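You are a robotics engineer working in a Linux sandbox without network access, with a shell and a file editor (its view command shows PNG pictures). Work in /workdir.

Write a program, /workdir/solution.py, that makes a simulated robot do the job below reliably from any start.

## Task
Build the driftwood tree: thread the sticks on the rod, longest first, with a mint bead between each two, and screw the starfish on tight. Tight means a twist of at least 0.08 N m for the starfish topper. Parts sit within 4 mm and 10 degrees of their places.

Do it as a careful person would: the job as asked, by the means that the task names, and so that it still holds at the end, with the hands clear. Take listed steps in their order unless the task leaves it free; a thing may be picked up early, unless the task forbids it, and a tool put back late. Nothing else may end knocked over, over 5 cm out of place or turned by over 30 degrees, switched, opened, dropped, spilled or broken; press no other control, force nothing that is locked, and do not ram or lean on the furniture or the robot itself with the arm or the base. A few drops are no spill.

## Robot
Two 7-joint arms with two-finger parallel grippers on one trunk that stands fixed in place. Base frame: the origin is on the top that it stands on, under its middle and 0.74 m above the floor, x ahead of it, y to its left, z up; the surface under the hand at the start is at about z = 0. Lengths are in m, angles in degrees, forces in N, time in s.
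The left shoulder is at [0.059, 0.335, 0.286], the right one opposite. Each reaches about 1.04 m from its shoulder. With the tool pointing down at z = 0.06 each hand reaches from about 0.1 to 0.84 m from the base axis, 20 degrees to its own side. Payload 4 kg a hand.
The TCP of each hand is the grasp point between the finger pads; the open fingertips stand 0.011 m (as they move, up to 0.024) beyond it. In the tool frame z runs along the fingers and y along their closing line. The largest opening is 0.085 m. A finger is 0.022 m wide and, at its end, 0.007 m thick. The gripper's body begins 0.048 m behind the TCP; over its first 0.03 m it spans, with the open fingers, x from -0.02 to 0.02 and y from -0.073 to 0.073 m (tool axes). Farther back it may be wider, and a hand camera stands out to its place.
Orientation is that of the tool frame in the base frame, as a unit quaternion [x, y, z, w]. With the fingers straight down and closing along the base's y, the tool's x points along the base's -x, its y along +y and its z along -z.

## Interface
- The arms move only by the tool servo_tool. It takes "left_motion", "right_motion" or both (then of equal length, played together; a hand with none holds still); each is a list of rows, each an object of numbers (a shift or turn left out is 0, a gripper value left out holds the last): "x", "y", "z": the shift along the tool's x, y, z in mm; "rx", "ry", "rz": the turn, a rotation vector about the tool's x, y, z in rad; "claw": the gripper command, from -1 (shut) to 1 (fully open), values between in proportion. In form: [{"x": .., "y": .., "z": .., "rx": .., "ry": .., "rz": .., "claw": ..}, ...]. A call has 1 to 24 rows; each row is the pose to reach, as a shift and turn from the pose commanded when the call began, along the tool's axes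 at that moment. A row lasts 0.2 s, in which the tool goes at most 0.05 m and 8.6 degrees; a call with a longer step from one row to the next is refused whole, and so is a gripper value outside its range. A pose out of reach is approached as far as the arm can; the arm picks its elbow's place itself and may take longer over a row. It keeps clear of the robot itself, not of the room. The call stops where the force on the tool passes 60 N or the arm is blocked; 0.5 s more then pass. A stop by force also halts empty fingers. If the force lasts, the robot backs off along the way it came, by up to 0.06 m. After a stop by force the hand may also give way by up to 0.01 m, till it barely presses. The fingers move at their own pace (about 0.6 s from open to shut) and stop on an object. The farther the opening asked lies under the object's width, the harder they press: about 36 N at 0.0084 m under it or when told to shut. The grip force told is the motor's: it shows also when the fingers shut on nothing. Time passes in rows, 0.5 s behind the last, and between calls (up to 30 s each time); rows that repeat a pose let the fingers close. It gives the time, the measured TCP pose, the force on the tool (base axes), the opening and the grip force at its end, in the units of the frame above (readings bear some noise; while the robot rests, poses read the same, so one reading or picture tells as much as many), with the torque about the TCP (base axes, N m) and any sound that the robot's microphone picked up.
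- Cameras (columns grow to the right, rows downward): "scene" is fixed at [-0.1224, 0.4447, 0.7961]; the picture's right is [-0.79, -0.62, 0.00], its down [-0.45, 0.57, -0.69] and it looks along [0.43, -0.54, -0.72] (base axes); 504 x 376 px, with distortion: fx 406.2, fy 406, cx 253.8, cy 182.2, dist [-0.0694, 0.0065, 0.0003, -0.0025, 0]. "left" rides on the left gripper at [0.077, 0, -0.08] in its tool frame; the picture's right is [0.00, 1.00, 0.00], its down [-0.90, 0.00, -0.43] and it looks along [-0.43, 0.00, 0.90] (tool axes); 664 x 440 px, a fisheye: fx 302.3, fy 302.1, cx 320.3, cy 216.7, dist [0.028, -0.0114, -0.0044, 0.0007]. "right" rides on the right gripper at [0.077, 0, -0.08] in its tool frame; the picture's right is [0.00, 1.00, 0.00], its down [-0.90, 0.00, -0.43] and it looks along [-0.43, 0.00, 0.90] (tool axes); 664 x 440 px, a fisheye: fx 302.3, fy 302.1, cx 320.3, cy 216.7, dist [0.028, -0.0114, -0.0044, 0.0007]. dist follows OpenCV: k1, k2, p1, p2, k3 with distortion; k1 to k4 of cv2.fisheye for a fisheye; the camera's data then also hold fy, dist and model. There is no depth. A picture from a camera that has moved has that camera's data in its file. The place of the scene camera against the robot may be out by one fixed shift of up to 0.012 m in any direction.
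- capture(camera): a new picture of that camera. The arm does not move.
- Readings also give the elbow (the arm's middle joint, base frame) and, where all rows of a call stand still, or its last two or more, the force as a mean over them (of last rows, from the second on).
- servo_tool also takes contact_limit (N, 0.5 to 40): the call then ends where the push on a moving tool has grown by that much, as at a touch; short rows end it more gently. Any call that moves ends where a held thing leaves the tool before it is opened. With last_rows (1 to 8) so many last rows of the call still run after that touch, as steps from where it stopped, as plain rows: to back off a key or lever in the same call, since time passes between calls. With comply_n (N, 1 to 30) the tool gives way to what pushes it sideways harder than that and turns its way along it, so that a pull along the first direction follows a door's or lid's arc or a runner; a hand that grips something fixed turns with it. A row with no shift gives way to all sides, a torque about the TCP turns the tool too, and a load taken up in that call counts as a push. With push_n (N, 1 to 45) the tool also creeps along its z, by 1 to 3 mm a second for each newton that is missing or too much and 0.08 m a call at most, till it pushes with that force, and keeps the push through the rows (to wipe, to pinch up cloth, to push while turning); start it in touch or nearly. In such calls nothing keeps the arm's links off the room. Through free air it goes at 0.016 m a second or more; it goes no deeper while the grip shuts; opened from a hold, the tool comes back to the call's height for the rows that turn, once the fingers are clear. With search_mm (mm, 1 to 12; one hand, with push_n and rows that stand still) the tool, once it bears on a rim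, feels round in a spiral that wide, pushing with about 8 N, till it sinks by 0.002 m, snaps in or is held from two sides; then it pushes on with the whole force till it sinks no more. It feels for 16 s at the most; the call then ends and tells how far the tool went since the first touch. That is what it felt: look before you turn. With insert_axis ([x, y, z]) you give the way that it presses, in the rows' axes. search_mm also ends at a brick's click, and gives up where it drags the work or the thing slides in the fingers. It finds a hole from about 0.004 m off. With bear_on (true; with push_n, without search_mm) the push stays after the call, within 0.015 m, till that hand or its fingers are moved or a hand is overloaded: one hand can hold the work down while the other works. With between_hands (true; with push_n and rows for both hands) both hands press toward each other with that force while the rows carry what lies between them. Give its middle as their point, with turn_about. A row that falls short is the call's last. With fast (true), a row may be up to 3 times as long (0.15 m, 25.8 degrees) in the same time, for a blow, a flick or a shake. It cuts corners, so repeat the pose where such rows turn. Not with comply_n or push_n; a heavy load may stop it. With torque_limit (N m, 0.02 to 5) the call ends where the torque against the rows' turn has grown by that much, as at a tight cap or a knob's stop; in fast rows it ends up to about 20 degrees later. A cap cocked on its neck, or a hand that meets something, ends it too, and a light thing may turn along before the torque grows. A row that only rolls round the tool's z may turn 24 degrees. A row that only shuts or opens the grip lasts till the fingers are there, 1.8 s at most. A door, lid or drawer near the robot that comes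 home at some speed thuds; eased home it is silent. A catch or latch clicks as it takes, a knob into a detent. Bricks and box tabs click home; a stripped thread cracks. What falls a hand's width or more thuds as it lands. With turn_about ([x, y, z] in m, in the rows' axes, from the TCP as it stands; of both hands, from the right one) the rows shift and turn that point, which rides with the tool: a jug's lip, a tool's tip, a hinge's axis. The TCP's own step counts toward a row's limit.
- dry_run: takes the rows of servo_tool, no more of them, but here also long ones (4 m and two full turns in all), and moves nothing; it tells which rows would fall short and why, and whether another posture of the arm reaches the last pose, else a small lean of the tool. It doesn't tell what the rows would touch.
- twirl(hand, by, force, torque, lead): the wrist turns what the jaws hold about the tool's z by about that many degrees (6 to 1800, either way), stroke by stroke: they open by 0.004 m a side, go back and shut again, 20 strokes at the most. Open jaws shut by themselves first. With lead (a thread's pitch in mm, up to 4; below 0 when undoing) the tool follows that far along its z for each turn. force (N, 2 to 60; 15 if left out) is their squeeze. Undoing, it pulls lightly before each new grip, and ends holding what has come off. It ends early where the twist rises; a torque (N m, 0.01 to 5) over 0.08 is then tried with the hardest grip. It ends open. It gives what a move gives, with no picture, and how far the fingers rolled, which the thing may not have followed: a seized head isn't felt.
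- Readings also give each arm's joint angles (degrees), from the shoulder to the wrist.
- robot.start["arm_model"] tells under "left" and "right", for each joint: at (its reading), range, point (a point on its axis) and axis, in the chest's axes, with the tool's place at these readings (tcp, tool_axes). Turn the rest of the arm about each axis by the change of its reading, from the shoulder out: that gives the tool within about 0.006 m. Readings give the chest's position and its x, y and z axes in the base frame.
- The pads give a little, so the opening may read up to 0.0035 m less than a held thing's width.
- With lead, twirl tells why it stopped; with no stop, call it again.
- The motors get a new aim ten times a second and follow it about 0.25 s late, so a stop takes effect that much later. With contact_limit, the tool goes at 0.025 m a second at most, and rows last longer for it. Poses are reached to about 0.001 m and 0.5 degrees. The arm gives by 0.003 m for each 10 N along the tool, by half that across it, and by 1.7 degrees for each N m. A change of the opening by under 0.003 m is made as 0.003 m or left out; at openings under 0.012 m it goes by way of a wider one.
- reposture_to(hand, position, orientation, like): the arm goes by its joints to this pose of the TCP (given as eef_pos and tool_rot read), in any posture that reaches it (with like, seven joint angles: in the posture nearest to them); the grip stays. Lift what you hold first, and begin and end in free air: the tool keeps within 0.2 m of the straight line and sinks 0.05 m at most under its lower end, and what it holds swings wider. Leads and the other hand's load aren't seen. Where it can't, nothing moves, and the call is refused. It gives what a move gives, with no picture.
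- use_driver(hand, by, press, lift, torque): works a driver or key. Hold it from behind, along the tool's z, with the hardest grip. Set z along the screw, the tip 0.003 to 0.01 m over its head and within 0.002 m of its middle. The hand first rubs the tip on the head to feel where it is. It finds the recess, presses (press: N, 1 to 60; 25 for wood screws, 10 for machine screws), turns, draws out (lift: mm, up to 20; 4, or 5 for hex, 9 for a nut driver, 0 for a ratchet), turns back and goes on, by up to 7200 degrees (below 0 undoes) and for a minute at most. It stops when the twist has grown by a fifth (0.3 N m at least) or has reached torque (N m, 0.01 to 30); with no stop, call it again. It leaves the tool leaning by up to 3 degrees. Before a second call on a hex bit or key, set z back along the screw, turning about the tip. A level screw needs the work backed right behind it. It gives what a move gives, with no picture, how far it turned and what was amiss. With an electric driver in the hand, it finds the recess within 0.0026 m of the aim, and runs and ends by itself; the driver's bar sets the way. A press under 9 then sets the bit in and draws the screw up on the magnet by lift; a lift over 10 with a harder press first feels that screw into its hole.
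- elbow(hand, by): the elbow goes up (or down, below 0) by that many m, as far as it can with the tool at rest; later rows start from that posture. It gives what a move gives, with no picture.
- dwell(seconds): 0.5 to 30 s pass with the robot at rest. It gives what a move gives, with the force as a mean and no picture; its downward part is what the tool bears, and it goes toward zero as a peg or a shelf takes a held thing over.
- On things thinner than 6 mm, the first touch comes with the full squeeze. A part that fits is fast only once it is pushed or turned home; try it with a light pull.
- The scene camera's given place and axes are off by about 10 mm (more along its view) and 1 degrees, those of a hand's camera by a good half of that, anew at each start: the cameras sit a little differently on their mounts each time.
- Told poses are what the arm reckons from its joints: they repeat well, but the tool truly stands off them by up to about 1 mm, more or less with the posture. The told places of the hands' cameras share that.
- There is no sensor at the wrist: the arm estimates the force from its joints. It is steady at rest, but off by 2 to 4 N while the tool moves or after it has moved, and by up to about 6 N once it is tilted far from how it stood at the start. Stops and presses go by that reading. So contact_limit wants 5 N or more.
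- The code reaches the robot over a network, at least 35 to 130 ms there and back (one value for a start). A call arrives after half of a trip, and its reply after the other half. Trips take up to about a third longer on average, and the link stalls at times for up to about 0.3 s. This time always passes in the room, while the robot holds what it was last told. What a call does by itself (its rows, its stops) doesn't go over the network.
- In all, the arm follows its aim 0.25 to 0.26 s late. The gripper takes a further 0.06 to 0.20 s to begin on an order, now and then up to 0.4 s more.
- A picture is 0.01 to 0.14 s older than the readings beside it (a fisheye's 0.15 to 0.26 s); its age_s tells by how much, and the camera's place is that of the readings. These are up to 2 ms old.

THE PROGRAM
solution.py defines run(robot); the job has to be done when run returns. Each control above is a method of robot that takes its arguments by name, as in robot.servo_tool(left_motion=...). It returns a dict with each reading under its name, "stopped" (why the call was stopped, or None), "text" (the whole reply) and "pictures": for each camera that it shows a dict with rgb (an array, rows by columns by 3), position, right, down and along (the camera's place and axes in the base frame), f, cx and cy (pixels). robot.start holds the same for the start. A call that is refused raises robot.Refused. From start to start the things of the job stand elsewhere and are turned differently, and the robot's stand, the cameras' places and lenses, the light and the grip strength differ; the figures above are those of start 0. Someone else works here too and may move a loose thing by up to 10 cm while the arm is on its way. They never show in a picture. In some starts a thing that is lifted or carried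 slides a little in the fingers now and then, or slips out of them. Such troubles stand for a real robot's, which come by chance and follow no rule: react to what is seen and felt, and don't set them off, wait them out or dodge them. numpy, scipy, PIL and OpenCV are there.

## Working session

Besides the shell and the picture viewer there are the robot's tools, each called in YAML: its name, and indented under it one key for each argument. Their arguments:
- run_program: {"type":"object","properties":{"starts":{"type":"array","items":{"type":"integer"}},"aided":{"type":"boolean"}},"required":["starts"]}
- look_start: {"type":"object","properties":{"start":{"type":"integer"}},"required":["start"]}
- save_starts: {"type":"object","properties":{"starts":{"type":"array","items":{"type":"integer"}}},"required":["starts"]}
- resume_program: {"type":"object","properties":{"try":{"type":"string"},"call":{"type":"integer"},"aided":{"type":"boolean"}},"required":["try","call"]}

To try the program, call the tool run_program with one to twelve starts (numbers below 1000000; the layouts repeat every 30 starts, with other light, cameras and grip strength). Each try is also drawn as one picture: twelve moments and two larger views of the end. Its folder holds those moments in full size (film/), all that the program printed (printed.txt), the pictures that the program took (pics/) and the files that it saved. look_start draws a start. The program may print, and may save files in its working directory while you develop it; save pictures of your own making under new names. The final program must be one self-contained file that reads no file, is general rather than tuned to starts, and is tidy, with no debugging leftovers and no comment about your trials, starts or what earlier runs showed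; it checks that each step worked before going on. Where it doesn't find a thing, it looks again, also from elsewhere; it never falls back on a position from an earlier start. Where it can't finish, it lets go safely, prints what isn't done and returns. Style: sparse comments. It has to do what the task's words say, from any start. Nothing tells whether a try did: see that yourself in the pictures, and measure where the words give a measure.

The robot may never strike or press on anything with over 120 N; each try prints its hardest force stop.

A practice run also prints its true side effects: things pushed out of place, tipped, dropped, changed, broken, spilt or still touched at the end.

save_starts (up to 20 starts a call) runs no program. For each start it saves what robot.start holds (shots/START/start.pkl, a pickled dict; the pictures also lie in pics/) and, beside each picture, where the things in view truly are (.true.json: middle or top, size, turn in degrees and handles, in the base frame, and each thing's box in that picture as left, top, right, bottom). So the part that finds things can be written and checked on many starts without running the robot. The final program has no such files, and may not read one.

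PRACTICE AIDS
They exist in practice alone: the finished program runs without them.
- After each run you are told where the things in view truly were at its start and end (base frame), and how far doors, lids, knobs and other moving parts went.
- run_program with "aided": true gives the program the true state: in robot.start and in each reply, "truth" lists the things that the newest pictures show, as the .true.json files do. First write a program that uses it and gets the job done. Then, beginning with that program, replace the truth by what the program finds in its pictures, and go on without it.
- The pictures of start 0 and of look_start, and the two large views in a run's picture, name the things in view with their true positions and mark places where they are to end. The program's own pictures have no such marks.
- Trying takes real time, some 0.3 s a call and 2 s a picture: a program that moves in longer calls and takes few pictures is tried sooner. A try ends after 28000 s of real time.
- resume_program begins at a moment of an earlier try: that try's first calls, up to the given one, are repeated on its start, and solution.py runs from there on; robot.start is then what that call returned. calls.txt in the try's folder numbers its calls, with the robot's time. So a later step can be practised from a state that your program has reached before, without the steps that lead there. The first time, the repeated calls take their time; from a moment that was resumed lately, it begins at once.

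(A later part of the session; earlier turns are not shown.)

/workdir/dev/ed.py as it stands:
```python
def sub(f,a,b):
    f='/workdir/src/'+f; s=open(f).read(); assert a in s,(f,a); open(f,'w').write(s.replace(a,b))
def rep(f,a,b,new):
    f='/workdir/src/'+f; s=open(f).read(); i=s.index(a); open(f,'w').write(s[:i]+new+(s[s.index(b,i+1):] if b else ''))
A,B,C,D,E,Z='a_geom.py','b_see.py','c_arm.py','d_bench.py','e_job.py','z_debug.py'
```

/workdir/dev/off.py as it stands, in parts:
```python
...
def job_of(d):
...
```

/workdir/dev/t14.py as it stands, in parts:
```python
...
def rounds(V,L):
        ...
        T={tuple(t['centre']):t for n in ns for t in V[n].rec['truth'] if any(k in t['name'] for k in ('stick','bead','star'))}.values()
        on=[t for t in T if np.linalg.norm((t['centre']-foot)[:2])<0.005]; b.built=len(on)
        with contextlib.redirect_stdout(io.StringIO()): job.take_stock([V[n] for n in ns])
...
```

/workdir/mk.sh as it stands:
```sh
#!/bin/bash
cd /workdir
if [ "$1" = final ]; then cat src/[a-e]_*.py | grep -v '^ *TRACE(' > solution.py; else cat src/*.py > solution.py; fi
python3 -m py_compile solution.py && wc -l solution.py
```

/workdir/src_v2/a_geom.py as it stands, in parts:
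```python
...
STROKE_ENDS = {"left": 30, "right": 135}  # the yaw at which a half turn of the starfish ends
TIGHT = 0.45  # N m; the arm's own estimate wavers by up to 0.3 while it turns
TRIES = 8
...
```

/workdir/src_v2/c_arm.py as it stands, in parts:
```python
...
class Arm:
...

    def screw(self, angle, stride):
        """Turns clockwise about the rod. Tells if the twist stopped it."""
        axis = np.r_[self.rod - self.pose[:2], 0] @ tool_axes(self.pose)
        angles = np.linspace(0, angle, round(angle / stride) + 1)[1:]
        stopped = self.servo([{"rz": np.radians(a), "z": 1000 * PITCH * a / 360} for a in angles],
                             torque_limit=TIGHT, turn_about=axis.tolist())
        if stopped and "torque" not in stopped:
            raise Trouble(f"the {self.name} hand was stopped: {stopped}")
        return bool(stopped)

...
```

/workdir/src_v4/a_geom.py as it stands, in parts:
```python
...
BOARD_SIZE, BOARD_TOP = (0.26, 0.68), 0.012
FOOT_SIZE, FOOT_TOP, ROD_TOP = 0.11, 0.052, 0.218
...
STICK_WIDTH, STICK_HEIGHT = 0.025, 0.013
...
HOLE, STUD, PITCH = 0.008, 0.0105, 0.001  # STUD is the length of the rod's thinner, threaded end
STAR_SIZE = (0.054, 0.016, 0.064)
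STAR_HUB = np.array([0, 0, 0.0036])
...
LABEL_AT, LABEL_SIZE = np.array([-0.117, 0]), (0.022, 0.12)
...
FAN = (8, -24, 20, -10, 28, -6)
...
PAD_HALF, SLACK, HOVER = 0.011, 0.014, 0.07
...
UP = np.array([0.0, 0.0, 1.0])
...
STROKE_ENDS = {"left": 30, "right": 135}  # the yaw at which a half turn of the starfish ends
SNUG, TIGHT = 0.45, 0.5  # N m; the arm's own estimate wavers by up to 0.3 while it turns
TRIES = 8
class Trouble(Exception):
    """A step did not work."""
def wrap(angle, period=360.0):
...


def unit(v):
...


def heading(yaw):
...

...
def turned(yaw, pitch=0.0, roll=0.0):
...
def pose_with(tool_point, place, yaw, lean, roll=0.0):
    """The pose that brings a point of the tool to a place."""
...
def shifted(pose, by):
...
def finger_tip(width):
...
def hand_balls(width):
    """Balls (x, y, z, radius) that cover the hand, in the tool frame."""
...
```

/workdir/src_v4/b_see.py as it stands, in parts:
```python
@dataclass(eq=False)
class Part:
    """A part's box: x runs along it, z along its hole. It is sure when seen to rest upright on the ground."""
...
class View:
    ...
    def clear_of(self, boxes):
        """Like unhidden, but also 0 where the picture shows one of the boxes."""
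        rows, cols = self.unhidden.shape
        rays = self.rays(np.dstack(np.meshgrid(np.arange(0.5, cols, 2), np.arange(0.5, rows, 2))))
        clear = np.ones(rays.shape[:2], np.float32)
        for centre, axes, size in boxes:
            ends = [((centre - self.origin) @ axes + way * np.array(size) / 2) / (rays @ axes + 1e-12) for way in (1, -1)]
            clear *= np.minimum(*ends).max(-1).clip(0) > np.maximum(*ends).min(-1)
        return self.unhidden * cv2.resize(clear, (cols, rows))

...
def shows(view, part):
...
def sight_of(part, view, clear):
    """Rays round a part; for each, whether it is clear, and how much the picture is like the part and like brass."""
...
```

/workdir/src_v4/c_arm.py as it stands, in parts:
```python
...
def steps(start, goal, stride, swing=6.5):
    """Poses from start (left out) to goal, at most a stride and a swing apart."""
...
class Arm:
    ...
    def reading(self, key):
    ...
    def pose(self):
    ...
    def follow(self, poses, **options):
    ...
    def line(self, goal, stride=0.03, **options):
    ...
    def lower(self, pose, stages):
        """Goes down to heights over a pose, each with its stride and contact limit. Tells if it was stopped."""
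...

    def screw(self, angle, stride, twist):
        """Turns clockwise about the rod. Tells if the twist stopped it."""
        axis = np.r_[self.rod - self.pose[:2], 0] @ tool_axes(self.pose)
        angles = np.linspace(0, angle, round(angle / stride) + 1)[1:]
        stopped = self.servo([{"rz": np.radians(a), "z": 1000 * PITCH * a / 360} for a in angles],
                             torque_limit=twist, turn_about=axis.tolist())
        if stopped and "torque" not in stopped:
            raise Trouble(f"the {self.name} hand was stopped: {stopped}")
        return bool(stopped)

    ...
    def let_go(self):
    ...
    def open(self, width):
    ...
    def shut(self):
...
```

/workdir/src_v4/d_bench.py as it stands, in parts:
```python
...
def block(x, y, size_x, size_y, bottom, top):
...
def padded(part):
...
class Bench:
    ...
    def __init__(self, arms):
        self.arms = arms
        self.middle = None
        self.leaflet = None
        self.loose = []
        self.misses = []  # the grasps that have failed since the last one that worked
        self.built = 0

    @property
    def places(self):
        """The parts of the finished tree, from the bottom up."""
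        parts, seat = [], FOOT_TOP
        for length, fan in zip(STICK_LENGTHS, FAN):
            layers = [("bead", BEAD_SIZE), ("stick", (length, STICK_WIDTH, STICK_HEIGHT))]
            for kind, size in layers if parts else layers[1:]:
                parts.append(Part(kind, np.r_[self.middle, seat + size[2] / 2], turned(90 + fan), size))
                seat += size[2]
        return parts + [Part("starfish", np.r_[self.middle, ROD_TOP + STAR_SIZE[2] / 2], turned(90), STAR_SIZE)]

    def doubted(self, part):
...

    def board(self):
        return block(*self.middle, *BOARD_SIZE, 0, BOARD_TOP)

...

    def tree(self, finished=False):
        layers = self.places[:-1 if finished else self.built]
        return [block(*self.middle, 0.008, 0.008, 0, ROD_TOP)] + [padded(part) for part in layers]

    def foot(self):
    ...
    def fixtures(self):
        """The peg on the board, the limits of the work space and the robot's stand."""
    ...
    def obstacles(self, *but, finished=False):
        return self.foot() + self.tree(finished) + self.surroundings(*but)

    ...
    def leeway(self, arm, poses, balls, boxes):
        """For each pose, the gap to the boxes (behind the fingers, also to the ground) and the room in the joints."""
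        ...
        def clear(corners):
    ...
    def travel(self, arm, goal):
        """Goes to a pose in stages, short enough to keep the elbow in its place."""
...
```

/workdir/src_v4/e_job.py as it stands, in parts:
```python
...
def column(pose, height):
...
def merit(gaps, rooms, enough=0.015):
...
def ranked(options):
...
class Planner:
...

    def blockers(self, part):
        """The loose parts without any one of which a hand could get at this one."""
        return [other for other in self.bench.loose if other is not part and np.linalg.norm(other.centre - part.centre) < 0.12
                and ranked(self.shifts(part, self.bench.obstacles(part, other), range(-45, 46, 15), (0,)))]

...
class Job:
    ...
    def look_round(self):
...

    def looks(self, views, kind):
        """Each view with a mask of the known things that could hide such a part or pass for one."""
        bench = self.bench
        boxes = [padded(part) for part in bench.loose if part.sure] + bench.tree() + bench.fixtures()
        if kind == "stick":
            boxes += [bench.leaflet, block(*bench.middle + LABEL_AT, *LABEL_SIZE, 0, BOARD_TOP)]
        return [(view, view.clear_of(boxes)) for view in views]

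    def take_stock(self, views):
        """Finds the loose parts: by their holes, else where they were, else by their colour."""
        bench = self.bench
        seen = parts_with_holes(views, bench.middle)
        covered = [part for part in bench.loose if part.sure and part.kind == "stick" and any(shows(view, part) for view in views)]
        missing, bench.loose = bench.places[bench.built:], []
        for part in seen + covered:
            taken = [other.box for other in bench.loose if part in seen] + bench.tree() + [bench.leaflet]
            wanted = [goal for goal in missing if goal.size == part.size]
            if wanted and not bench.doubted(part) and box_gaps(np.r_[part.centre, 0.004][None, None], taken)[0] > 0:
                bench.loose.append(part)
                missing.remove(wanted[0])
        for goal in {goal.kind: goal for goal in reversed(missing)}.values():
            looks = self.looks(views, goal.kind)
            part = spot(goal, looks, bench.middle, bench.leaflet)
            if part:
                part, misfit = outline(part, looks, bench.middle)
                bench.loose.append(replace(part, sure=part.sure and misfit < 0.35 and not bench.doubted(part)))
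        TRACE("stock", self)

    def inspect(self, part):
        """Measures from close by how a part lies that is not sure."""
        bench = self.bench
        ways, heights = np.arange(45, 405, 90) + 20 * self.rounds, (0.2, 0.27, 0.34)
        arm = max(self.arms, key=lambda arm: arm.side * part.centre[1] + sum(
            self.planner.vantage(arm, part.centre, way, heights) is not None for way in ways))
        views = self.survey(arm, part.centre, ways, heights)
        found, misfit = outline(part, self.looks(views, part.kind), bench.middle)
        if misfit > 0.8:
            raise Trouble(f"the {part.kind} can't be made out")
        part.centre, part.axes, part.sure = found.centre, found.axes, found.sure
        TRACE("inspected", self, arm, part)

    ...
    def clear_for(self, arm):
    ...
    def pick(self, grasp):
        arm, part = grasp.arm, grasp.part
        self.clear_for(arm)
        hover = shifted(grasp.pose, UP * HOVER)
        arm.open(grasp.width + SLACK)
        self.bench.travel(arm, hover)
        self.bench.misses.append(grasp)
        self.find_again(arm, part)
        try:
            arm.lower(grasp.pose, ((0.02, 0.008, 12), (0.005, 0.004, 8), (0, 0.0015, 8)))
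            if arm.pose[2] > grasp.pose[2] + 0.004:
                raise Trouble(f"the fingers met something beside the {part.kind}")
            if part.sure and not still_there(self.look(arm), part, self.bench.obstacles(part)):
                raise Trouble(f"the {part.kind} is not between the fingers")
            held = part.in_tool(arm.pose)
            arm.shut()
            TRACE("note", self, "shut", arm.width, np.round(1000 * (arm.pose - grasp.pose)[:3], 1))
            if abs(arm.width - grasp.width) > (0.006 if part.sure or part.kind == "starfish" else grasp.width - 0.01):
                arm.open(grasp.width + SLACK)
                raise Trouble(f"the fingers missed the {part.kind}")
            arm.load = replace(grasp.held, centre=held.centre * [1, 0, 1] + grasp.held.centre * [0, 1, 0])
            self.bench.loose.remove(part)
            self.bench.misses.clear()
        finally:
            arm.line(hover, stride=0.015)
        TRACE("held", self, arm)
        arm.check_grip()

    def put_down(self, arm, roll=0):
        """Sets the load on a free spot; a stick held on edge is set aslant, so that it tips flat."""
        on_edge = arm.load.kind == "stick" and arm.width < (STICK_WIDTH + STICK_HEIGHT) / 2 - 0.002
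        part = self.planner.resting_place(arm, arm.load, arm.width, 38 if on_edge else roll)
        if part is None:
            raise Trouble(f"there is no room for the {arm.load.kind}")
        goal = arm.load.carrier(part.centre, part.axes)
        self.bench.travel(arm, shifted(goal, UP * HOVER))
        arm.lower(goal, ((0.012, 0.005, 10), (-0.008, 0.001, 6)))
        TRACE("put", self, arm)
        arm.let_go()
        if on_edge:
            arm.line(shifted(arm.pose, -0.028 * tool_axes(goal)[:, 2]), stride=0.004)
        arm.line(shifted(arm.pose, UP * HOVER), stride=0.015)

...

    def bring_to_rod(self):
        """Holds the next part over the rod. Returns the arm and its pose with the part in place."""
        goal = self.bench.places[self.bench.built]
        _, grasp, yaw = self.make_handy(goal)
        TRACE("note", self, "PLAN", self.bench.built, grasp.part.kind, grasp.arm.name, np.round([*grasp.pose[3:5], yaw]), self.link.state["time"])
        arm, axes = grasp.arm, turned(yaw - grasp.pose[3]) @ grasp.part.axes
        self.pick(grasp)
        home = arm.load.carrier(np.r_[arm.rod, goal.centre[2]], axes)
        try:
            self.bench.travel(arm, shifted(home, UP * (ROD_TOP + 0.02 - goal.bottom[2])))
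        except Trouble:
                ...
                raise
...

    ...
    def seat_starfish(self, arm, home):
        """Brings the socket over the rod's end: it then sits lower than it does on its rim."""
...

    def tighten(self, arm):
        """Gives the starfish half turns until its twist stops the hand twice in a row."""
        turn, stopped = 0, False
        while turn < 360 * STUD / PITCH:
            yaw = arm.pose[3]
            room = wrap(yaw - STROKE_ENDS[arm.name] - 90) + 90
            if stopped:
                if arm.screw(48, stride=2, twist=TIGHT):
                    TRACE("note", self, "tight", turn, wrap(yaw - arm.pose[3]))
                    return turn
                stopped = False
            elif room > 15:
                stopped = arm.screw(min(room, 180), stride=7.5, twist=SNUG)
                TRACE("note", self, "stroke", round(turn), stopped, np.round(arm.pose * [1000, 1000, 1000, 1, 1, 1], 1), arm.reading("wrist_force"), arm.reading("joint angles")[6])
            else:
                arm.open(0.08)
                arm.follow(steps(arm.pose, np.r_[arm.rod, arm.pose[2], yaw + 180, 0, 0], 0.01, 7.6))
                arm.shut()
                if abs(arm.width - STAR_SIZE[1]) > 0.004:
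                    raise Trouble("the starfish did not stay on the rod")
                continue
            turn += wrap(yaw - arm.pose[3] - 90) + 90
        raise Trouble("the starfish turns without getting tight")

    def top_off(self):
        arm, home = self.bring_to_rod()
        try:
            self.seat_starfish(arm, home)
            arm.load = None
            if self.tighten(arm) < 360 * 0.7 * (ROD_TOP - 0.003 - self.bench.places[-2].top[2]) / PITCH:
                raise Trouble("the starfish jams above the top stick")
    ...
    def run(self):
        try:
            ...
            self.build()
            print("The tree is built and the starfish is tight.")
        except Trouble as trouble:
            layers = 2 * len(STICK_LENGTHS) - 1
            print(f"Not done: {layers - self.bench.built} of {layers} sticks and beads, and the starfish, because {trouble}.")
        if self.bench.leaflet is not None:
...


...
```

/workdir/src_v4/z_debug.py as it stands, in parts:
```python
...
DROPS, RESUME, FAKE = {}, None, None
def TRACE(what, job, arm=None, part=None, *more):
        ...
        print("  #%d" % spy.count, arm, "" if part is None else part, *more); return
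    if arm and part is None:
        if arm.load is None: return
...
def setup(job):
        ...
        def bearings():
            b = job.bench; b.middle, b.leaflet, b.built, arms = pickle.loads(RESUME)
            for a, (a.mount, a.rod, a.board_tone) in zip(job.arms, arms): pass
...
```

```bash
cd /workdir/dev && cat > /tmp/e.py <<'EOF'
from ed import *
sub(B,'''        for centre, axes, size in boxes:
            ends = [((centre - self.origin) @ axes + way * np.array(size) / 2) / (rays @ axes + 1e-12) for way in (1, -1)]
            clear *= np.minimum(*ends).max(-1).clip(0) > np.maximum(*ends).min(-1)
''','''        for box in boxes:
            clear[meet(self.origin, rays, box)] = 0
''')
sub(A,'''@dataclass(eq=False)
class Part:''','''def meet(origin, rays, box):
    """Which of the rays meet the box."""
    centre, axes, size = box
    ends = [((centre - origin) @ axes + way * np.array(size) / 2) / (rays @ axes + 1e-12) for way in (1, -1)]
    return np.minimum(*ends).max(-1).clip(0) <= np.maximum(*ends).min(-1)


@dataclass(eq=False)
class Part:''')
open('/workdir/src/'+B,'a').write('''

def skews(sticks, looks):
    """How far each stick on the rod is turned from its place, by the outline of them all."""
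    tree = replace(sticks[0], centre=np.mean([stick.centre for stick in sticks], 0))
    sights = [(origin, rays[shown], alike[shown])
              for origin, rays, shown, alike, _ in (sight_of(tree, *look) for look in looks)]
    wood = np.concatenate([alike for _, _, alike in sights]) - 0.5
    turns = np.array(sorted(range(-90, 90, 2), key=abs))
    covers = np.array([[np.concatenate([meet(origin, rays, box) for origin, rays, _ in sights])
                        for box in ((stick.centre, turned(stick.yaw + turn), np.subtract(stick.size, SHR)) for turn in turns)]
                       for stick in sticks])
    best = np.zeros(len(sticks), int)
    for i in [*range(len(sticks))] * 3:
        others = np.delete(covers[range(len(sticks)), best], i, 0).any(0)
        best[i] = (covers[i] @ (wood * ~others) - PRI * np.minimum(abs(turns), 20)).argmax()
    return turns[best]
''')
EOF
PYTHONPATH=. python3 /tmp/e.py; tail -c 1500 ../src/b_see.py | head -12; head -5 ../src/c_arm.py
timeout 500 python3 cache.py 026_100 026_101 026_102 029_105 029_103 029_106 029_111 025_97 025_88 >/dev/null
cat > t17.py <<'EOF'
from off import *
import off
from t14 import rounds
import io,contextlib
data=[]
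for d in sys.argv[1:]:
    job,V,first,L=job_of(d); b=job.bench
    foot=np.array([t for l in L for t in l.get('truth',[]) if 'foot' in t['name']][0]['centre'])
    for ns in rounds(V,L):
        T={tuple(t['centre']):t for n in ns for t in V[n].rec['truth'] if any(k in t['name'] for k in ('stick','bead','star'))}.values()
        on=[t for t in T if np.linalg.norm((t['centre']-foot)[:2])<0.005]
        if not on: continue
        top=max(t['centre'][2] for t in on); b.built=1+int(np.argmin([abs(p.centre[2]-top) for p in b.places]))
        with contextlib.redirect_stdout(io.StringIO()): job.take_stock([V[n] for n in ns])
        sticks=b.places[:b.built:2]
        true=[[round(wrap(t['yaw']-s.yaw,180)) for t in on if abs(t['centre'][2]-s.centre[2])<0.004] for s in sticks]
        boxes=[padded(p) for p in b.loose]+b.fixtures()+[b.leaflet,block(*b.middle+LABEL_AT,*LABEL_SIZE,0,BOARD_TOP)]+b.tree()[::2]
        looks=[(V[n],V[n].clear_of(boxes)) for n in ns]
        out=[]
        for off.SHR,off.PRI in ((0.003,0.3),(0.0015,0.3),(0.003,1)):
            t0=time.time(); out.append(skews(sticks,looks))
        print(d,ns[-1],len(ns),[t[0] if t else None for t in true],*out,'%.1fs'%(time.time()-t0),flush=True)
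EOF
(timeout 500 python3 t17.py 026_100 026_101 026_102 021_80 022_73 > /tmp/o1 2>&1 &  timeout 500 python3 t17.py 026_104 022_82 029_110 025_96 029_105 021_62 022_88 > /tmp/o2 2>&1; wait); cat /tmp/o1 /tmp/o2
```

```text
ght in (sight_of(part, *look) for look in looks) if sight[3].sum() > 100]
    if len(sights) < 2:
        return part, np.inf
    near = 1000 * part.centre
    turns = {"stick": [(part.yaw, pitch, 0) for pitch in (-20, 0, 20)],
             "bead": [(yaw, 0, 80) for yaw in range(0, 180, 45)],
             "starfish": [(yaw, 0, 70) for yaw in range(0, 360, 45)]}[part.kind]
    found, misfit = fit_outline(replace(part, sure=False), sights, lambda x: (x[:3] / 1000, turned(*x[3:])),
                                [[*near, *turn] for turn in turns])
    if part.kind == "stick":
        found.axes = turned(found.yaw, -np.degrees(np.arcsin(found.axes[2, 0])))
    if part.kind == "bead":
class Link:
    """The robot and its newest readings."""

    def __init__(self, robot):
        self.robot = robot
Traceback (most recent call last):
  File "/workdir/dev/t17.py", line 14, in <module>
    with contextlib.redirect_stdout(io.StringIO()): job.take_stock([V[n] for n in ns])
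                                                    ~~~~~~~~~~~~~~^^^^^^^^^^^^^^^^^^^^
  File "<string>", line 1245, in take_stock
  File "<string>", line 1230, in looks
  File "<string>", line 279, in clear_of
NameError: name 'meet' is not defined. Did you mean: 'merit'?
Traceback (most recent call last):
  File "/workdir/dev/t17.py", line 14, in <module>
    with contextlib.redirect_stdout(io.StringIO()): job.take_stock([V[n] for n in ns])
                                                    ~~~~~~~~~~~~~~^^^^^^^^^^^^^^^^^^^^
  File "<string>", line 1245, in take_stock
  File "<string>", line 1230, in looks
  File "<string>", line 279, in clear_of
NameError: name 'meet' is not defined. Did you mean: 'merit'?Traceback (most recent call last):
  File "/tmp/e.py", line 8, in <module>
    sub(A,'''@dataclass(eq=False)
    ~~~^^^^^^^^^^^^^^^^^^^^^^^^^^
    class Part:''','''def meet(origin, rays, box):
    ^^^^^^^^^^^^^^^^^^^^^^^^^^^^^^^^^^^^^^^^^^^^^^
    ...<6 lines>...
    @dataclass(eq=False)
    ^^^^^^^^^^^^^^^^^^^^
    class Part:''')
    ^^^^^^^^^^^^^^^
  File "/workdir/dev/ed.py", line 2, in sub
    f='/workdir/src/'+f; s=open(f).read(); assert a in s,(f,a); open(f,'w').write(s.replace(a,b))
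                                                  ^^^^^^
AssertionError: ('/workdir/src/a_geom.py', '@dataclass(eq=False)\nclass Part:')
```

```bash
cd /workdir/dev && cp ../src_v4/b_see.py ../src/ && sed -i "s/^sub(A,'''@dataclass/sub(B,'''@dataclass/" /tmp/e.py && PYTHONPATH=. python3 /tmp/e.py; python3 - <<'EOF'
import re
s=open('/workdir/src/b_see.py').read()
s=re.sub(r'\n{4,}','\n\n\n',s).rstrip('\n')+'\n\n\n'
open('/workdir/src/b_see.py','w').write(s)
EOF
(timeout 500 python3 t17.py 026_100 026_101 026_102 021_80 022_73 > /tmp/o1 2>&1 &  timeout 500 python3 t17.py 026_104 022_82 029_110 025_96 029_105 021_62 022_88 > /tmp/o2 2>&1; wait); cat /tmp/o1 /tmp/o2
```

```text
026_100 150 6 [-2] [0] [0] [0] 0.4s
026_100 231 6 [-2, -1] [0 0] [0 0] [0 0] 0.6s
026_100 326 6 [-2, -1, 0] [ 0 -2  2] [0 0 0] [0 0 2] 0.8s
026_101 294 6 [-1, -1, -15] [  0   0 -12] [  0   0 -12] [  0   0 -12] 0.8s
026_101 347 6 [-1, -1, -15] [  0   0 -12] [  0   0 -14] [  0   0 -12] 1.0s
026_101 390 6 [-1, -1, -15] [  0   0 -14] [  0   0 -14] [  0   0 -14] 0.9s
026_101 445 6 [-1, -1, -15] [  0   0 -12] [  0   0 -12] [  0   0 -12] 0.9s
026_101 494 6 [-1, -1, -15] [  0  -2 -12] [  0   0 -12] [  0  -2 -12] 0.8s
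026_101 547 6 [-1, -1, -15] [  0  -2 -12] [  0   0 -12] [  0  -2 -12] 0.9s
026_101 594 6 [-1, -1, -15] [  0  -2 -12] [  0   0 -14] [  0  -2 -12] 1.0s
026_102 358 6 [-1, -1, -1, 0] [ 0 -2  0  0] [0 0 0 2] [0 0 0 0] 1.4s
026_102 484 6 [-1, -1, -1, 0, 0, 2] [ 0 -2  0  0 -6  0] [ 0  0  0  2 -8  0] [ 0 -2  0  0 -6  0] 1.6s
021_80 402 6 [-1, -1, 0, 0, -1, 1] [ 0 -4  2 -2 -6 -2] [ 0 -2  2  0 -8  0] [ 0 -4  2 -2 -6  0] 1.7s
022_73 188 6 [-2, -2, 0] [0 0 0] [0 0 0] [0 0 0] 0.9s
022_73 252 6 [-2, -2, -1, -1] [0 0 0 0] [0 0 0 2] [0 0 0 0] 1.0s
022_73 286 6 [-2, -2, -1, -1] [0 0 2 0] [0 0 0 2] [0 0 2 0] 1.2s
022_73 320 6 [-2, -2, -1, -1] [0 0 0 0] [0 0 0 0] [0 0 0 0] 1.1s
022_73 352 4 [-2, -2, -1, -1] [0 0 0 0] [0 0 0 0] [0 0 0 0] 0.7s
022_73 375 6 [-2, -2, -1, -1] [0 0 0 0] [0 0 0 2] [0 0 0 0] 1.3s
022_73 410 6 [-2, -2, -1, -1] [0 0 2 0] [0 0 0 2] [0 0 2 0] 1.1s
022_73 463 6 [-2, -2, -1, -1, -2] [ 0 -2  0  2  2] [0 0 0 2 0] [ 0 -2  0  0  0] 1.0s
022_73 541 6 [-2, -2, -1, -1, -1, 2] [ 0  0  0  0 -4  2] [ 0  0  0  2 -6  0] [ 0  0  0  0 -2  2] 1.4s
022_73 577 6 [-2, -2, -1, -1, -1, 2] [ 0  0  0  0 -4  0] [ 0  0  0  2 -4  2] [ 0  0  0  0 -2  0] 1.7s
026_104 217 6 [-2] [-2] [-2] [-2] 0.3s
026_104 260 6 [-2] [-2] [-2] [-2] 0.3s
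026_104 438 6 [-2, -2, 0, 0] [-2 -2  2  0] [-2  0  0  0] [-2 -2  2  0] 1.2s
026_104 521 6 [-2, -2, 0, 0, -1] [-2 -2  0  2 -2] [-2 -2  0  2 -6] [-2 -2  0  0 -2] 1.4s
026_104 582 6 [-2, -2, 0, 0, -1] [-2 -2  0  0 -4] [-2 -2  0  2 -6] [-2 -2  0  0 -4] 1.6s
026_104 669 6 [-2, -2, 0, 0, -1, -1] [-2 -2  2  0 -4 -2] [-2  0  0  0 -6  0] [-2 -2  2  0 -2 -2] 2.0s
022_82 119 6 [-3] [-2] [-2] [-2] 0.4s
022_82 172 6 [-3] [-2] [-2] [-2] 0.4s
022_82 255 6 [-3, 32] [-4 34] [-2 32] [-4 34] 0.6s
022_82 290 6 [-3, 32] [-4 34] [-2 34] [-2 34] 0.6s
022_82 327 6 [-3, 32] [-4 34] [-2 34] [-4 34] 0.8s
022_82 375 6 [-3, 32, 0] [-4 32  0] [-4 32  0] [-4 32  0] 0.9s
022_82 425 6 [-3, 32, 0] [-4 34  0] [-4 34  0] [-4 34  0] 0.9s
022_82 475 6 [-3, 32, 0, 0] [-4 32  0  0] [-2 32  0  2] [-4 32  0  0] 1.2s
022_82 559 6 [-3, 32, 0, -1, -1] [-4 34  0  2 -2] [-2 34 -2  2 -4] [-4 34  0  2 -2] 1.3s
022_82 628 6 [-3, 32, 0, -1, -1, 0] [-4 32  0  0  0  0] [-4 32  0  2 -4  2] [-4 32  0  0  0  0] 1.6s
029_110 263 6 [-1] [0] [0] [0] 0.3s
029_110 366 6 [-1, -1] [ 0 -2] [ 0 -2] [ 0 -2] 0.6s
029_110 576 6 [-1, -2, 0, 1, -1] [-2 -2  0  0 -2] [-2 -2  0  2 -4] [-2 -2  0  0 -2] 1.3s
025_96 125 6 [-2] [0] [0] [0] 0.3s
025_96 184 6 [0] [0] [0] [0] 0.2s
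025_96 456 6 [0, -1, -1, -1, 0, 0] [ 0 -2  2 -2 -2 -4] [ 2 -2  0  0 -6  0] [ 0 -2  0  0 -2  0] 1.4s
029_105 142 6 [-2] [0] [0] [0] 0.3s
029_105 294 6 [-2, -1, -1] [0 0 2] [ 0 -2  0] [0 0 2] 0.8s
021_62 210 6 [-1, 0, 0] [0 0 2] [2 2 0] [0 0 2] 0.8s
021_62 240 6 [-1, 0, 0] [2 2 2] [2 2 2] [2 2 0] 0.8s
022_88 130 6 [0] [0] [0] [0] 0.3s
022_88 170 6 [0] [0] [0] [0] 0.3s
022_88 207 6 [0] [0] [0] [0] 0.3s
022_88 238 6 [0] [0] [0] [0] 0.3s
```

```bash
cd /workdir/dev && cat > /tmp/e.py <<'EOF'
from ed import *
rep(B,'def skews(sticks, looks):',None,'''def fan_seen(sticks, looks):
    """The yaws of the sticks on the rod, from the outline of them all; in doubt, those that they are given with."""
    def cover(stick, turn):
        box = stick.centre, turned(stick.yaw + turn), np.subtract(stick.size, 0.003)
        return np.concatenate([meet(origin, rays[shown], box) for origin, rays, shown, _, _ in sights])

    tree = replace(sticks[0], centre=np.mean([stick.centre for stick in sticks], 0))
    sights = [sight_of(tree, *look) for look in looks]
    wood = np.concatenate([alike[shown] for _, _, shown, alike, _ in sights]) - 0.5
    turns = np.array(sorted(range(-90, 90, 2), key=abs))
    covers = np.array([[cover(stick, turn) for turn in turns] for stick in sticks])
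    best = np.zeros(len(sticks), int)
    for i in [*range(len(sticks))] * 3:
        others = np.delete(covers[range(len(sticks)), best], i, 0).any(0)
        best[i] = (covers[i] @ (wood * ~others) - np.minimum(abs(turns), 20)).argmax()
    return [stick.yaw + turn for stick, turn in zip(sticks, turns[best])]


''')
sub(D,'''        self.built = 0

''','''        self.stack = []  # the parts on the rod

    @property
    def built(self):
        return len(self.stack)

''')
sub(D,'''        return parts + [Part("starfish", np.r_[self.middle, ROD_TOP + STAR_SIZE[2] / 2], turned(90), STAR_SIZE)]
''','''        top = np.r_[self.middle, ROD_TOP + STAR_SIZE[2] / 2]
        return parts + [Part("starfish", top, turned(90 + THREAD_TURN), STAR_SIZE)]

    @property
    def askew(self):
        """The sticks on the rod that are turned from their places, each with the turn back."""
        turns = [(stick, wrap(90 + fan - stick.yaw, 180)) for stick, fan in zip(self.stack[::2], FAN)]
        return [(stick, turn) for stick, turn in turns if abs(turn) > 7]
''')
sub(D,'"""The parts of the finished tree, from the bottom up."""','"""Where the parts go, from the bottom up. The starfish is set on so that it faces front once tight."""')
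sub(D,'''    def tree(self, finished=False):
        layers = self.places[:-1 if finished else self.built]
        return [block(*self.middle, 0.008, 0.008, 0, ROD_TOP)] + [padded(part) for part in layers]
''','''    def tree(self, *but, finished=False):
        layers = self.places[:-1] if finished else self.stack
        return [block(*self.middle, 0.008, 0.008, 0, ROD_TOP)] + [padded(part) for part in layers if part not in but]
''')
sub(D,'self.tree(finished)','self.tree(*but, finished=finished)')
sub(A,'STAR_SIZE = (','THREAD_TURN = 2043  # degrees from setting the starfish on until it is tight\nSTAR_SIZE = (')
sub(E,'def looks(self, views, kind):','def looks(self, views, kind, *but):')
sub(E,'if part.sure] + bench.tree() + bench.fixtures()','if part.sure] + bench.tree(*but) + bench.fixtures()')
sub(E,'''        covered = [part for part in bench.loose if part.sure and part.kind == "stick" and any(shows(view, part) for view in views)]
''','''        covered = [part for part in bench.loose
                   if part.sure and part.kind == "stick" and any(shows(view, part) for view in views)]
''')
sub(E,'''                missing.remove(wanted[0])
''','''                missing.remove(wanted[0])
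        if bench.stack:
            self.measure_fan(views)
''')
sub(E,'''    def inspect(self, part):''','''    def measure_fan(self, views):
        sticks, places = self.bench.stack[::2], self.bench.places[:self.bench.built:2]
        for stick, yaw in zip(sticks, fan_seen(places, self.looks(views, "stick", *sticks))):
            stick.axes = turned(yaw)
        TRACE("fan", self)

    def inspect(self, part):''')
sub(E,'''    def blockers(self, part):''','''    def best_turn(self, stick, turn):
        """The best way to turn a stick on the rod by one of its ends: merit, arm and the hand's poses."""
        bench, options = self.bench, []
        pad, balls = [0, 0, finger_tip(STICK_WIDTH) - 0.007], hand_balls(2 * STICK_WIDTH)
        choices = itertools.product(bench.arms, (0, 180), (0, 180), (0, 0.007, 0.014), range(-45, 46, 15))
        for arm, end, facing, inset, lean in choices:
            arc = np.array([pose_with(pad, stick.centre + (stick.size[0] / 2 - inset) * heading(yaw), yaw + facing, lean)
                            for yaw in stick.yaw + end + np.linspace(0, turn, 16)])
            poses = np.r_[arc, column(arc[0], HOVER), column(arc[-1], HOVER)]
            score = merit(*bench.leeway(arm, poses, balls, bench.obstacles(stick)), enough=0.008)
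            options.append((score + 40 * inset - abs(lean) / 100, arm, arc))
        return ranked(options)[:1]

    def blockers(self, part):''')
sub(E,'''    def bring_to_rod(self):
        """Holds the next part over the rod. Returns the arm and its pose with the part in place."""
''','''    def straighten(self):
        """Turns back, from the bottom up, the sticks on the rod that a falling part has knocked askew."""
        bench = self.bench
        for _ in range(TRIES):
            fallen = any(part.kind == "stick" and not part.sure for part in bench.loose)
            plans = self.planner.best_turn(*bench.askew[0]) if bench.askew and not fallen else []
            if not plans:
                return
            _, arm, arc = plans[0]
            TRACE("note", self, "TURN", arm.name, np.round(arc[0] * [1000, 1000, 1000, 1, 1, 1]), bench.askew[0][1])
            self.clear_for(arm)
            arm.open(2 * STICK_WIDTH)
            bench.travel(arm, shifted(arc[0], UP * HOVER))
            if not arm.lower(arc[0], ((0.025, 0.008, 10), (0, 0.003, 8))):
                arm.shut()
                arm.follow(arc, contact_limit=15)
                TRACE("note", self, "turned", arm.width, self.link.state["stopped"], arm.reading("wrist_force"))
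                arm.open(2 * STICK_WIDTH)
            arm.line(shifted(arm.pose, UP * HOVER), stride=0.015)
            self.look_round()

    def bring_to_rod(self):
        """Holds the next part over the rod. Returns the arm and its pose with the part in place."""
        self.straighten()
''')
sub(E,'''            arm.let_go()
            self.bench.built += 1''','''            arm.let_go()
            self.bench.stack.append(self.bench.places[self.bench.built])''')
rep(E,'    def tighten(self, arm):','''        finally:
            if arm.load is None:''','''    def tighten(self, arm):
        """Gives the starfish half turns, slowly near the thread's end, until its twist stops the hand again and again."""
        turn, stops = 0, 0
        while stops < (2 if turn > THREAD_TURN - 20 else 4):
            if turn > 360 * STUD / PITCH:
                raise Trouble("the starfish turns without getting tight")
            yaw = arm.pose[3]
            room, free = wrap(yaw - STROKE_ENDS[arm.name] - 90) + 90, THREAD_TURN - 40 - turn
            if room < 15 and not stops:
                arm.open(0.08)
                arm.follow(steps(arm.pose, np.r_[arm.rod, arm.pose[2], yaw + 180, 0, 0], 0.01, 7.6))
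                arm.shut()
                if abs(arm.width - STAR_SIZE[1]) > 0.004:
                    raise Trouble("the starfish did not stay on the rod")
                continue
            angle, stride = (min(room + 45, 72), 3) if stops or free < 10 else (min(room, free, 180), 7.5)
            stops = stops + 1 if arm.screw(max(angle, 10), stride) else 0
            turn += wrap(yaw - arm.pose[3] - 90) + 90
            TRACE("note", self, "stroke", round(turn), stops, np.round(arm.pose * [1000, 1000, 1000, 1, 1, 1], 1), arm.reading("wrist_force"), arm.reading("torque")[2], arm.reading("joint angles")[6], [(t["centre"][2], t["yaw"]) for t in self.link.state.get("truth", []) if "star" in t["name"]])
        if turn < 0.7 * THREAD_TURN:
            raise Trouble("the starfish jams above the top stick")

    def top_off(self):
        arm, home = self.bring_to_rod()
        try:
            self.seat_starfish(arm, home)
            arm.load = None
            self.tighten(arm)
            self.bench.stack.append(replace(self.bench.places[-1], axes=turned(arm.pose[3])))
''')
sub(C,'def screw(self, angle, stride, twist):','def screw(self, angle, stride):')
sub(C,'torque_limit=twist','torque_limit=TIGHT')
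sub(A,"SNUG, TIGHT = 0.45, 0.5  # N m;","TIGHT = 0.45  # N m;")
sub(E,'''            print("The tree is built and the starfish is tight.")
''','''            print("The tree is built and the starfish is tight.")
            for stick, turn in self.bench.askew:
                print(f"Not done: the {1000 * stick.size[0]:.0f} mm stick is still turned by {abs(turn):.0f} degrees.")
''')
sub(Z,'''    if arm and part is None:''','''    if what == "fan":
        b = job.bench; T = [t for l in spy.log[-30:] if l["call"] == "capture" for t in l.get("truth", []) if "stick" in t["name"]]
        true = [([None] + [round(wrap(t["yaw"] - 90 - f, 180)) for t in T if np.linalg.norm(t["centre"] - s.centre) < 0.006])[-1] for s, f in zip(b.stack[::2], FAN)]
        print("  #%d fan" % spy.count, [round(wrap(s.yaw - 90 - f, 180)) for s, f in zip(b.stack[::2], FAN)], "true", true); return
    if arm and part is None:''')
sub(Z,'b.middle, b.leaflet, b.built, arms = pickle.loads(RESUME)','b.middle, b.leaflet, n, arms = pickle.loads(RESUME); b.stack = b.places[:n]')
EOF
PYTHONPATH=. python3 /tmp/e.py; cd ..; ./mk.sh; cd dev; sed -i 's/b.built=len(on)/b.stack=b.places[:len(on)]/' t14.py; cat p2.py; cat > t18.py <<'EOF'
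from off import *
job,V,first,L=job_of('029_107'); b=job.bench; lf=b.leaflet; m0=b.middle.copy()
job.link.state=L[-1]
for mid in ((0.268,-0.02),(0.268,0.08),(0.368,0.13)):
  b.middle=np.array(mid); b.leaflet=(lf[0]+np.r_[b.middle-m0,0],*lf[1:])
  for n in (4,11):
    row=[]
    for i in range(0,n,2):
        for sk in (-80,-30,15,45):
            b.stack=b.places[:n]; s=b.stack[i]; s.axes=turned(s.yaw+sk); t0=time.time()
            p=job.planner.best_turn(*b.askew[0])
            row.append('%.1f%s%d'%(p[0][0],p[0][1].name[0],p[0][2][0][4]) if p else 'NONE')
    print(mid,n,*row,'%.1fs'%(time.time()-t0),flush=True)
EOF
timeout 500 python3 t18.py
```

```text
1683 solution.py
from p1 import *
import time,sys
np.set_printoptions(suppress=True,linewidth=200)
for s in map(int,sys.argv[1:]):
    job,T=mkjob(s); b=job.bench; P=job.planner; out=[]; t0=time.time()
    st=named(T,'starfish')[0]
    if st['tilt']>20:
        p=[p for p in b.loose if p.kind=='starfish'][0]; y=wrap(st['yaw']-90,180)+90; p.axes=turned(y,0,st['tilt']); p.sure=False
        if s==18: p.centre=np.array([.4266,.075,.0263]); p.axes=turned(74,23,54)
    for n,k in enumerate([11]+list(range(12))):
        goal=b.places[k]; o=None
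        for attempt in range(4):
            parts=[p for p in b.loose if p.size==goal.size]
            parts=[p for p in parts if p.sure] or parts
            o=P.best_threading(parts,goal) if parts[0].sure else []
            if o: break
            try:
                t1=time.time()
                g,roll=P.best_shift(parts); q=P.resting_place(g.arm,g.held,g.width,roll,g.part); b.loose.remove(g.part); b.loose.append(q)
                out.append('[R%d %s w%d %s roll%d-> %s %s %.0fs]'%(k,g.arm.name[0],g.width*1000,np.round(g.pose[3:]),roll,np.round((q.centre[:2]-b.middle)*1000),np.round(g.held.carrier(q.centre,q.axes)[3:]),time.time()-t1))
                q.sure=abs(roll)!=90
            except Trouble as e: out.append('FAIL%d'%k); break
        if n==0: continue
        if o:
            sc,g,yaw=o[0]; p=g.part
            if attempt or k==11 or sc<3.5: out.append('%d:%s%d/%d>%d(%.1f)'%(k,g.arm.name[0],g.pose[3]%360,round(g.pose[4]),round(yaw)%360,sc))
        else: p=parts[0]
        b.loose.remove(p); b.built+=1
    print(s,b.middle,' '.join(out),round(time.time()-t0,1),flush=True)
(0.268, -0.02) 4 NONE NONE NONE NONE 3.4l15 3.4l15 3.4l15 3.1r15 0.4s
(0.268, -0.02) 11 NONE NONE NONE NONE 2.5l15 2.7l30 1.1l15 1.7r15 1.2r15 1.2l15 1.5r45 1.6r45 1.8r15 1.8l-15 1.9l0 1.3r0 2.3l-15 1.8l-15 2.3l0 2.4r15 3.1r0 3.1l0 3.1l0 3.1r0 0.5s
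(0.268, 0.08) 4 NONE 0.4l45 0.3l45 NONE 3.4l15 3.4l15 3.2r15 3.2l15 0.4s
(0.268, 0.08) 11 NONE 0.4l45 0.3l45 NONE 2.5l15 2.7l30 0.9r15 1.7l15 1.0r15 1.5r-15 1.5r45 1.6r45 1.8l15 1.8l15 1.9l0 1.3l0 1.9l15 1.8l15 2.3r0 2.4l15 3.1l15 3.1l0 3.1l0 3.1r0 0.5s
(0.368, 0.13) 4 NONE 0.6l45 1.1r45 NONE 3.4l15 3.4l15 3.4l15 3.4l15 0.4s
(0.368, 0.13) 11 NONE 0.6l45 1.1r45 NONE 2.5l15 2.7l30 1.2l45 2.0l15 1.5l15 1.6r45 1.5r45 1.5l15 1.8l15 1.8l45 1.9l0 1.3l0 2.3l15 1.8l-15 2.3r0 2.4l-15 3.1r0 3.1l0 3.1l0 3.1l0 0.5s
```

```bash
cd /workdir/dev && cat > /tmp/t.py <<'EOF'
from off import *
job,V,first,L=job_of('029_107'); b=job.bench; lf=b.leaflet; m0=b.middle.copy()
job.link.state=L[-1]
b.middle=np.array((0.368,0.13)); b.leaflet=(lf[0]+np.r_[b.middle-m0,0],*lf[1:])
b.stack=b.places[:4]; s=b.stack[0]; s.axes=turned(s.yaw+15)
pad, balls = [0, 0, finger_tip(STICK_WIDTH) - 0.007], hand_balls(2 * STICK_WIDTH)
for lean in (0,15,30,45):
  yaw=s.yaw+180
  p=pose_with(pad,s.centre+0.095*heading(yaw),yaw+180,lean)
  for P in (p[None],column(p,HOVER)):
    print(lean,[round(1000*b.leeway(job.arms[1],P,balls,[x])[0].min()) for x in b.obstacles(s)], b.leeway(job.arms[1],P,balls,[])[1])
print([x[2] for x in b.obstacles(s)])
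EOF
PYTHONPATH=. timeout 100 python3 /tmp/t.py
```

```text
Traceback (most recent call last):
  File "/tmp/t.py", line 1, in <module>
    from off import *
  File "/workdir/dev/off.py", line 2, in <module>
    from data import *
  File "/workdir/dev/data.py", line 1, in <module>
    import pickle,glob,numpy as np,cv2,os
ModuleNotFoundError: No module named 'cv2'
```

```bash
cd /workdir/dev && cp /tmp/t.py t19.py && timeout 100 python3 t19.py
```

```text
0 [12, 33, 22, 66, 9, 52, 104, 43, 109, 109, 109, 109, 109, 109] [20.81]
0 [12, 33, 22, 66, 9, 52, 104, 43, 109, 109, 109, 109, 109, 109] [20.81 20.81 20.81 20.81]
15 [13, 35, 54, 66, 20, 74, 98, 41, 106, 106, 106, 106, 106, 106] [47.45]
15 [13, 35, 54, 66, 20, 68, 98, 41, 106, 106, 106, 106, 106, 106] [47.45 46.29 44.66 42.22]
30 [15, 34, 83, 67, 23, 75, 85, 40, 87, 87, 87, 87, 87, 87] [59.45]
30 [15, 34, 83, 67, 21, 69, 85, 40, 87, 87, 87, 87, 87, 87] [59.45 59.45 59.45 59.45]
45 [16, 32, 50, 50, 25, 50, 50, 40, 50, 50, 50, 50, 50, 50] [61.28]
45 [16, 32, 50, 50, 23, 50, 50, 40, 50, 50, 50, 50, 50, 50] [61.28 60.45 59.09 56.54]
[(0.11, 0.11, 0.052), (0.124, 0.124, 0.022), (0.008, 0.008, 0.218), array([0.03, 0.03, 0.02]), array([0.17, 0.04, 0.02]), array([0.03, 0.03, 0.02]), (0.04, np.float64(0.45000000000000007), 0.3), (0.008, 0.008, 0.02), (1, 3, 2), (3, 1, 2), (0.09, 0.09, 1), (0.18, 0.12, 0.12), (0.1, 0.1, 0.3), (0.1, 0.1, 0.3)]
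```

```bash
cd /workdir/dev && cat > /tmp/e.py <<'EOF'
from ed import *
sub(D,'''    def board(self):''','''    def drawn_back(self, pose, height):
        """A pose lifted up and away from the tree."""
        return shifted(pose, height * np.r_[0.7 * unit(pose[:2] - self.middle), 1])

    def board(self):''')
sub(E,'np.r_[arc, column(arc[0], HOVER), column(arc[-1], HOVER)]','np.r_[arc, [bench.drawn_back(arc[i], height) for i in (0, -1) for height in np.linspace(0, HOVER, 8)]]')
sub(E,'''            bench.travel(arm, shifted(arc[0], UP * HOVER))
            if not arm.lower(arc[0], ((0.025, 0.008, 10), (0, 0.003, 8))):
''','''            bench.travel(arm, bench.drawn_back(arc[0], HOVER))
            if not arm.line(arc[0], stride=0.004, contact_limit=8):
''')
sub(E,'''            arm.line(shifted(arm.pose, UP * HOVER), stride=0.015)
            self.look_round()''','''            arm.line(bench.drawn_back(arm.pose, HOVER), stride=0.015)
            self.look_round()''')
EOF
PYTHONPATH=. python3 /tmp/e.py; timeout 500 python3 t18.py; sed -i 's/b.built+=1/b.stack.append(goal)/' p2.py; (timeout 500 python3 p2.py $(seq 0 14) > /tmp/o1 2>&1 & timeout 500 python3 p2.py $(seq 15 29) > /tmp/o2 2>&1; wait); cat /tmp/o1 /tmp/o2 | sed -E 's/ [0-9]:[lr][^ ]*//g; s/ 10:[lr][^ ]*//g' | cut -c1-230
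```

```text
(0.268, -0.02) 4 1.6r15 2.0r30 1.8l15 1.8l15 3.4l15 3.4l15 3.4l15 2.9r15 0.5s
(0.268, -0.02) 11 1.6r15 2.0r30 1.8l15 1.8l15 2.5l15 3.0l30 2.1l30 2.0r30 2.0r30 2.0r30 2.7r30 2.7r30 2.4l15 2.7l30 2.9l-15 2.4l-15 2.5l-15 2.6r-15 3.0r30 2.6r30 3.1r0 3.1r0 3.1l0 3.1r0 0.7s
(0.268, 0.08) 4 1.4r15 2.0l30 2.4l30 2.0l15 3.4l15 3.4l15 3.0l15 3.0l15 0.5s
(0.268, 0.08) 11 1.4r15 2.0l30 2.4l30 2.0l15 2.5l15 3.0l30 2.0l30 2.0l30 1.6r15 2.3l30 2.7r30 2.7r30 2.4l15 2.4l15 2.9r-15 2.4r-15 2.0r-15 2.7r30 3.0r30 2.6l15 3.1l15 3.1l0 3.1l0 3.1r0 0.6s
(0.368, 0.13) 4 1.7l15 2.5l30 2.7r30 2.0r-30 3.4l15 3.4l15 3.4l15 3.4l15 0.5s
(0.368, 0.13) 11 1.7l15 2.5l30 2.7r30 2.0r-30 2.5l15 3.0l30 2.7l30 2.3l30 2.1l15 2.5r-30 2.7r30 2.2l15 2.4l15 2.7l30 2.9l-15 2.7r30 2.6l15 2.7r-30 3.0r30 2.6l-15 3.1r0 3.1l0 3.1l0 3.1l0 0.6s
0 [ 0.27 -0.02] 11:r144/0>153(5.1) 2.8
1 [0.27 0.03] 11:l108/0>153(6.1) 2.8
2 [0.27 0.08] [R11 r w54 [177.  -0.   0.] roll0-> [ 100. -100.] [-105.   -0.    0.] 4s] [R6 r w25 [-87.  -0.   0.] roll0-> [-40. 260.] [-150.   -0.    0.] 4s] 11:r165/0>153(6.2) 11.5
3 [ 0.32 -0.02] 11:r176/0>153(6.2) 3.0
4 [0.27 0.03] 11:r195/0>153(6.1) 2.9
5 [0.27 0.03] [R11 r w54 [-87.  -0.   0.] roll0-> [ 100. -100.] [-105.   -0.    0.] 5s] 11:r165/0>153(6.2) 7.5
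6 [0.27 0.03] 11:r173/0>153(5.3) 2.9
7 [0.27 0.03] 11:r144/0>153(6.1) 2.8
8 [0.32 0.03] 11:l213/0>153(6.0) 2.9
9 [ 0.27 -0.02] [R11 r w54 [176.  -0.   0.] roll0-> [ 100. -100.] [-105.   -0.    0.] 4s] 11:r165/0>153(6.2) 7.3
10 [0.27 0.03] 11:r185/0>153(4.9) 2.8
11 [ 0.27 -0.07] [R11 r w16 [97. 10.  0.] roll0-> [100. -80.] [120.  10.   0.] 4s] 11:r119/0>153(6.1) 7.2
12 [ 0.37 -0.07] 11:r177/0>153(6.2) 3.0
13 [ 0.27 -0.02] [R0 r w25 [-93.  -0.   0.] roll0-> [-20. 240.] [-90.  -0.   0.] 4s] 11:r158/0>153(4.7) 6.7
14 [0.37 0.03] 11:r253/0>333(6.0) 2.9
15 [0.27 0.03] [R2 l w25 [111.  -0.   0.] roll0-> [-100. -140.] [-180.   -0.    0.] 4s] [R6 r w25 [-125.   -0.    0.] roll0-> [ 40. 260.] [-0. -0.  0.] 4s] 11:r279/0>333(6.1) 10.3
16 [0.27 0.08] [R6 r w25 [-87.  -0.   0.] roll0-> [-40. 260.] [-150.   -0.    0.] 4s] 11:l226/0>153(5.3) 6.6
17 [0.32 0.03] 11:r252/0>333(5.0) 2.8
18 [0.27 0.03] [R11 l w34 [136.  -0.   0.] roll0-> [100.  60.] [-168.  -37.  -47.] 5s] 11:l134/0>153(6.2) 8.2
19 [ 0.27 -0.07] 11:r199/0>153(5.9) 2.8
20 [0.32 0.03] [R11 r w34 [143.  14. -16.] roll0-> [100.  80.] [-150.  -33.  -41.] 6s] 11:l149/0>153(6.2) 9.0
21 [0.27 0.03] [R11 r w16 [-75.  -5.   0.] roll0-> [100. -80.] [120.  -5.   0.] 4s] 11:r120/0>153(6.1) 7.2
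22 [0.32 0.08] [R11 r w16 [-106.   -0.    0.] roll0-> [-100.  -80.] [165.  -0.   0.] 4s] [R6 r w25 [-81.  -0.   0.] roll0-> [-100.  220.] [-135.   -0.    0.] 4s] 11:r165/0>153(6.1) 10.9
23 [0.27 0.08] [R6 r w25 [-87.  -0.   0.] roll0-> [-40. 260.] [-150.   -0.    0.] 4s] 11:r244/0>333(5.9) 6.8
24 [ 0.32 -0.02] 11:r218/0>153(5.3) 2.9
25 [0.27 0.03] [R11 r w16 [-91.  -0.   0.] roll0-> [100. -80.] [-60.  -0.   0.] 4s] [R6 r w25 [-121.   -0.    0.] roll0-> [ 40. 260.] [ 0. -0.  0.] 4s] 11:r119/0>153(6.1) 11.0
26 [0.32 0.03] 11:r209/0>153(5.8) 2.8
27 [0.37 0.13] [R11 r w16 [-101.   -5.    0.] roll0-> [-100.  -80.] [-15.  -5.  -0.] 4s] 11:r345/0>333(6.2) 6.9
28 [0.27 0.03] [R11 r w16 [176.  -0.   0.] roll0-> [100. -80.] [120.  -0.   0.] 4s] 11:r119/0>153(6.1) 6.9
29 [0.27 0.08] [R6 r w25 [-87.  -0.   0.] roll0-> [-40. 260.] [-150.   -0.    0.] 4s] 11:r256/0>333(6.0) 6.4
```

```bash
cd /workdir && cat > dev/knocks.txt <<'EOF'

def FAKE(job):
    rng = np.random.default_rng(int(1e4 * job.link.state["left_eef_pos"][0]))
    knocks = {n: (int(rng.integers((n + 1) // 2)), float(rng.choice([-1, 1]) * rng.choice([12, 20, 35, 60]))) for n in (int(rng.choice([2, 4, 6, 8])), 11)}
    print(knocks)
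    orig = job.bring_to_rod
    def bring():
        b = job.bench
        if b.built in knocks:
            i, turn = knocks.pop(b.built)
            stick = b.stack[::2][i]
            (_, arm, arc), = job.planner.best_turn(stick, turn)
            job.clear_for(arm); arm.open(0.05); b.travel(arm, b.drawn_back(arc[0], HOVER))
            if not arm.line(arc[0], stride=0.004, contact_limit=8):
                arm.shut(); arm.follow(arc, contact_limit=15); arm.open(0.05)
            arm.line(b.drawn_back(arm.pose, HOVER), stride=0.015)
            raise Trouble("fake knock")
        return orig()
    job.bring_to_rod = bring
EOF
./mk.sh && cat dev/knocks.txt >> solution.py
```

```text
1687 solution.py
```

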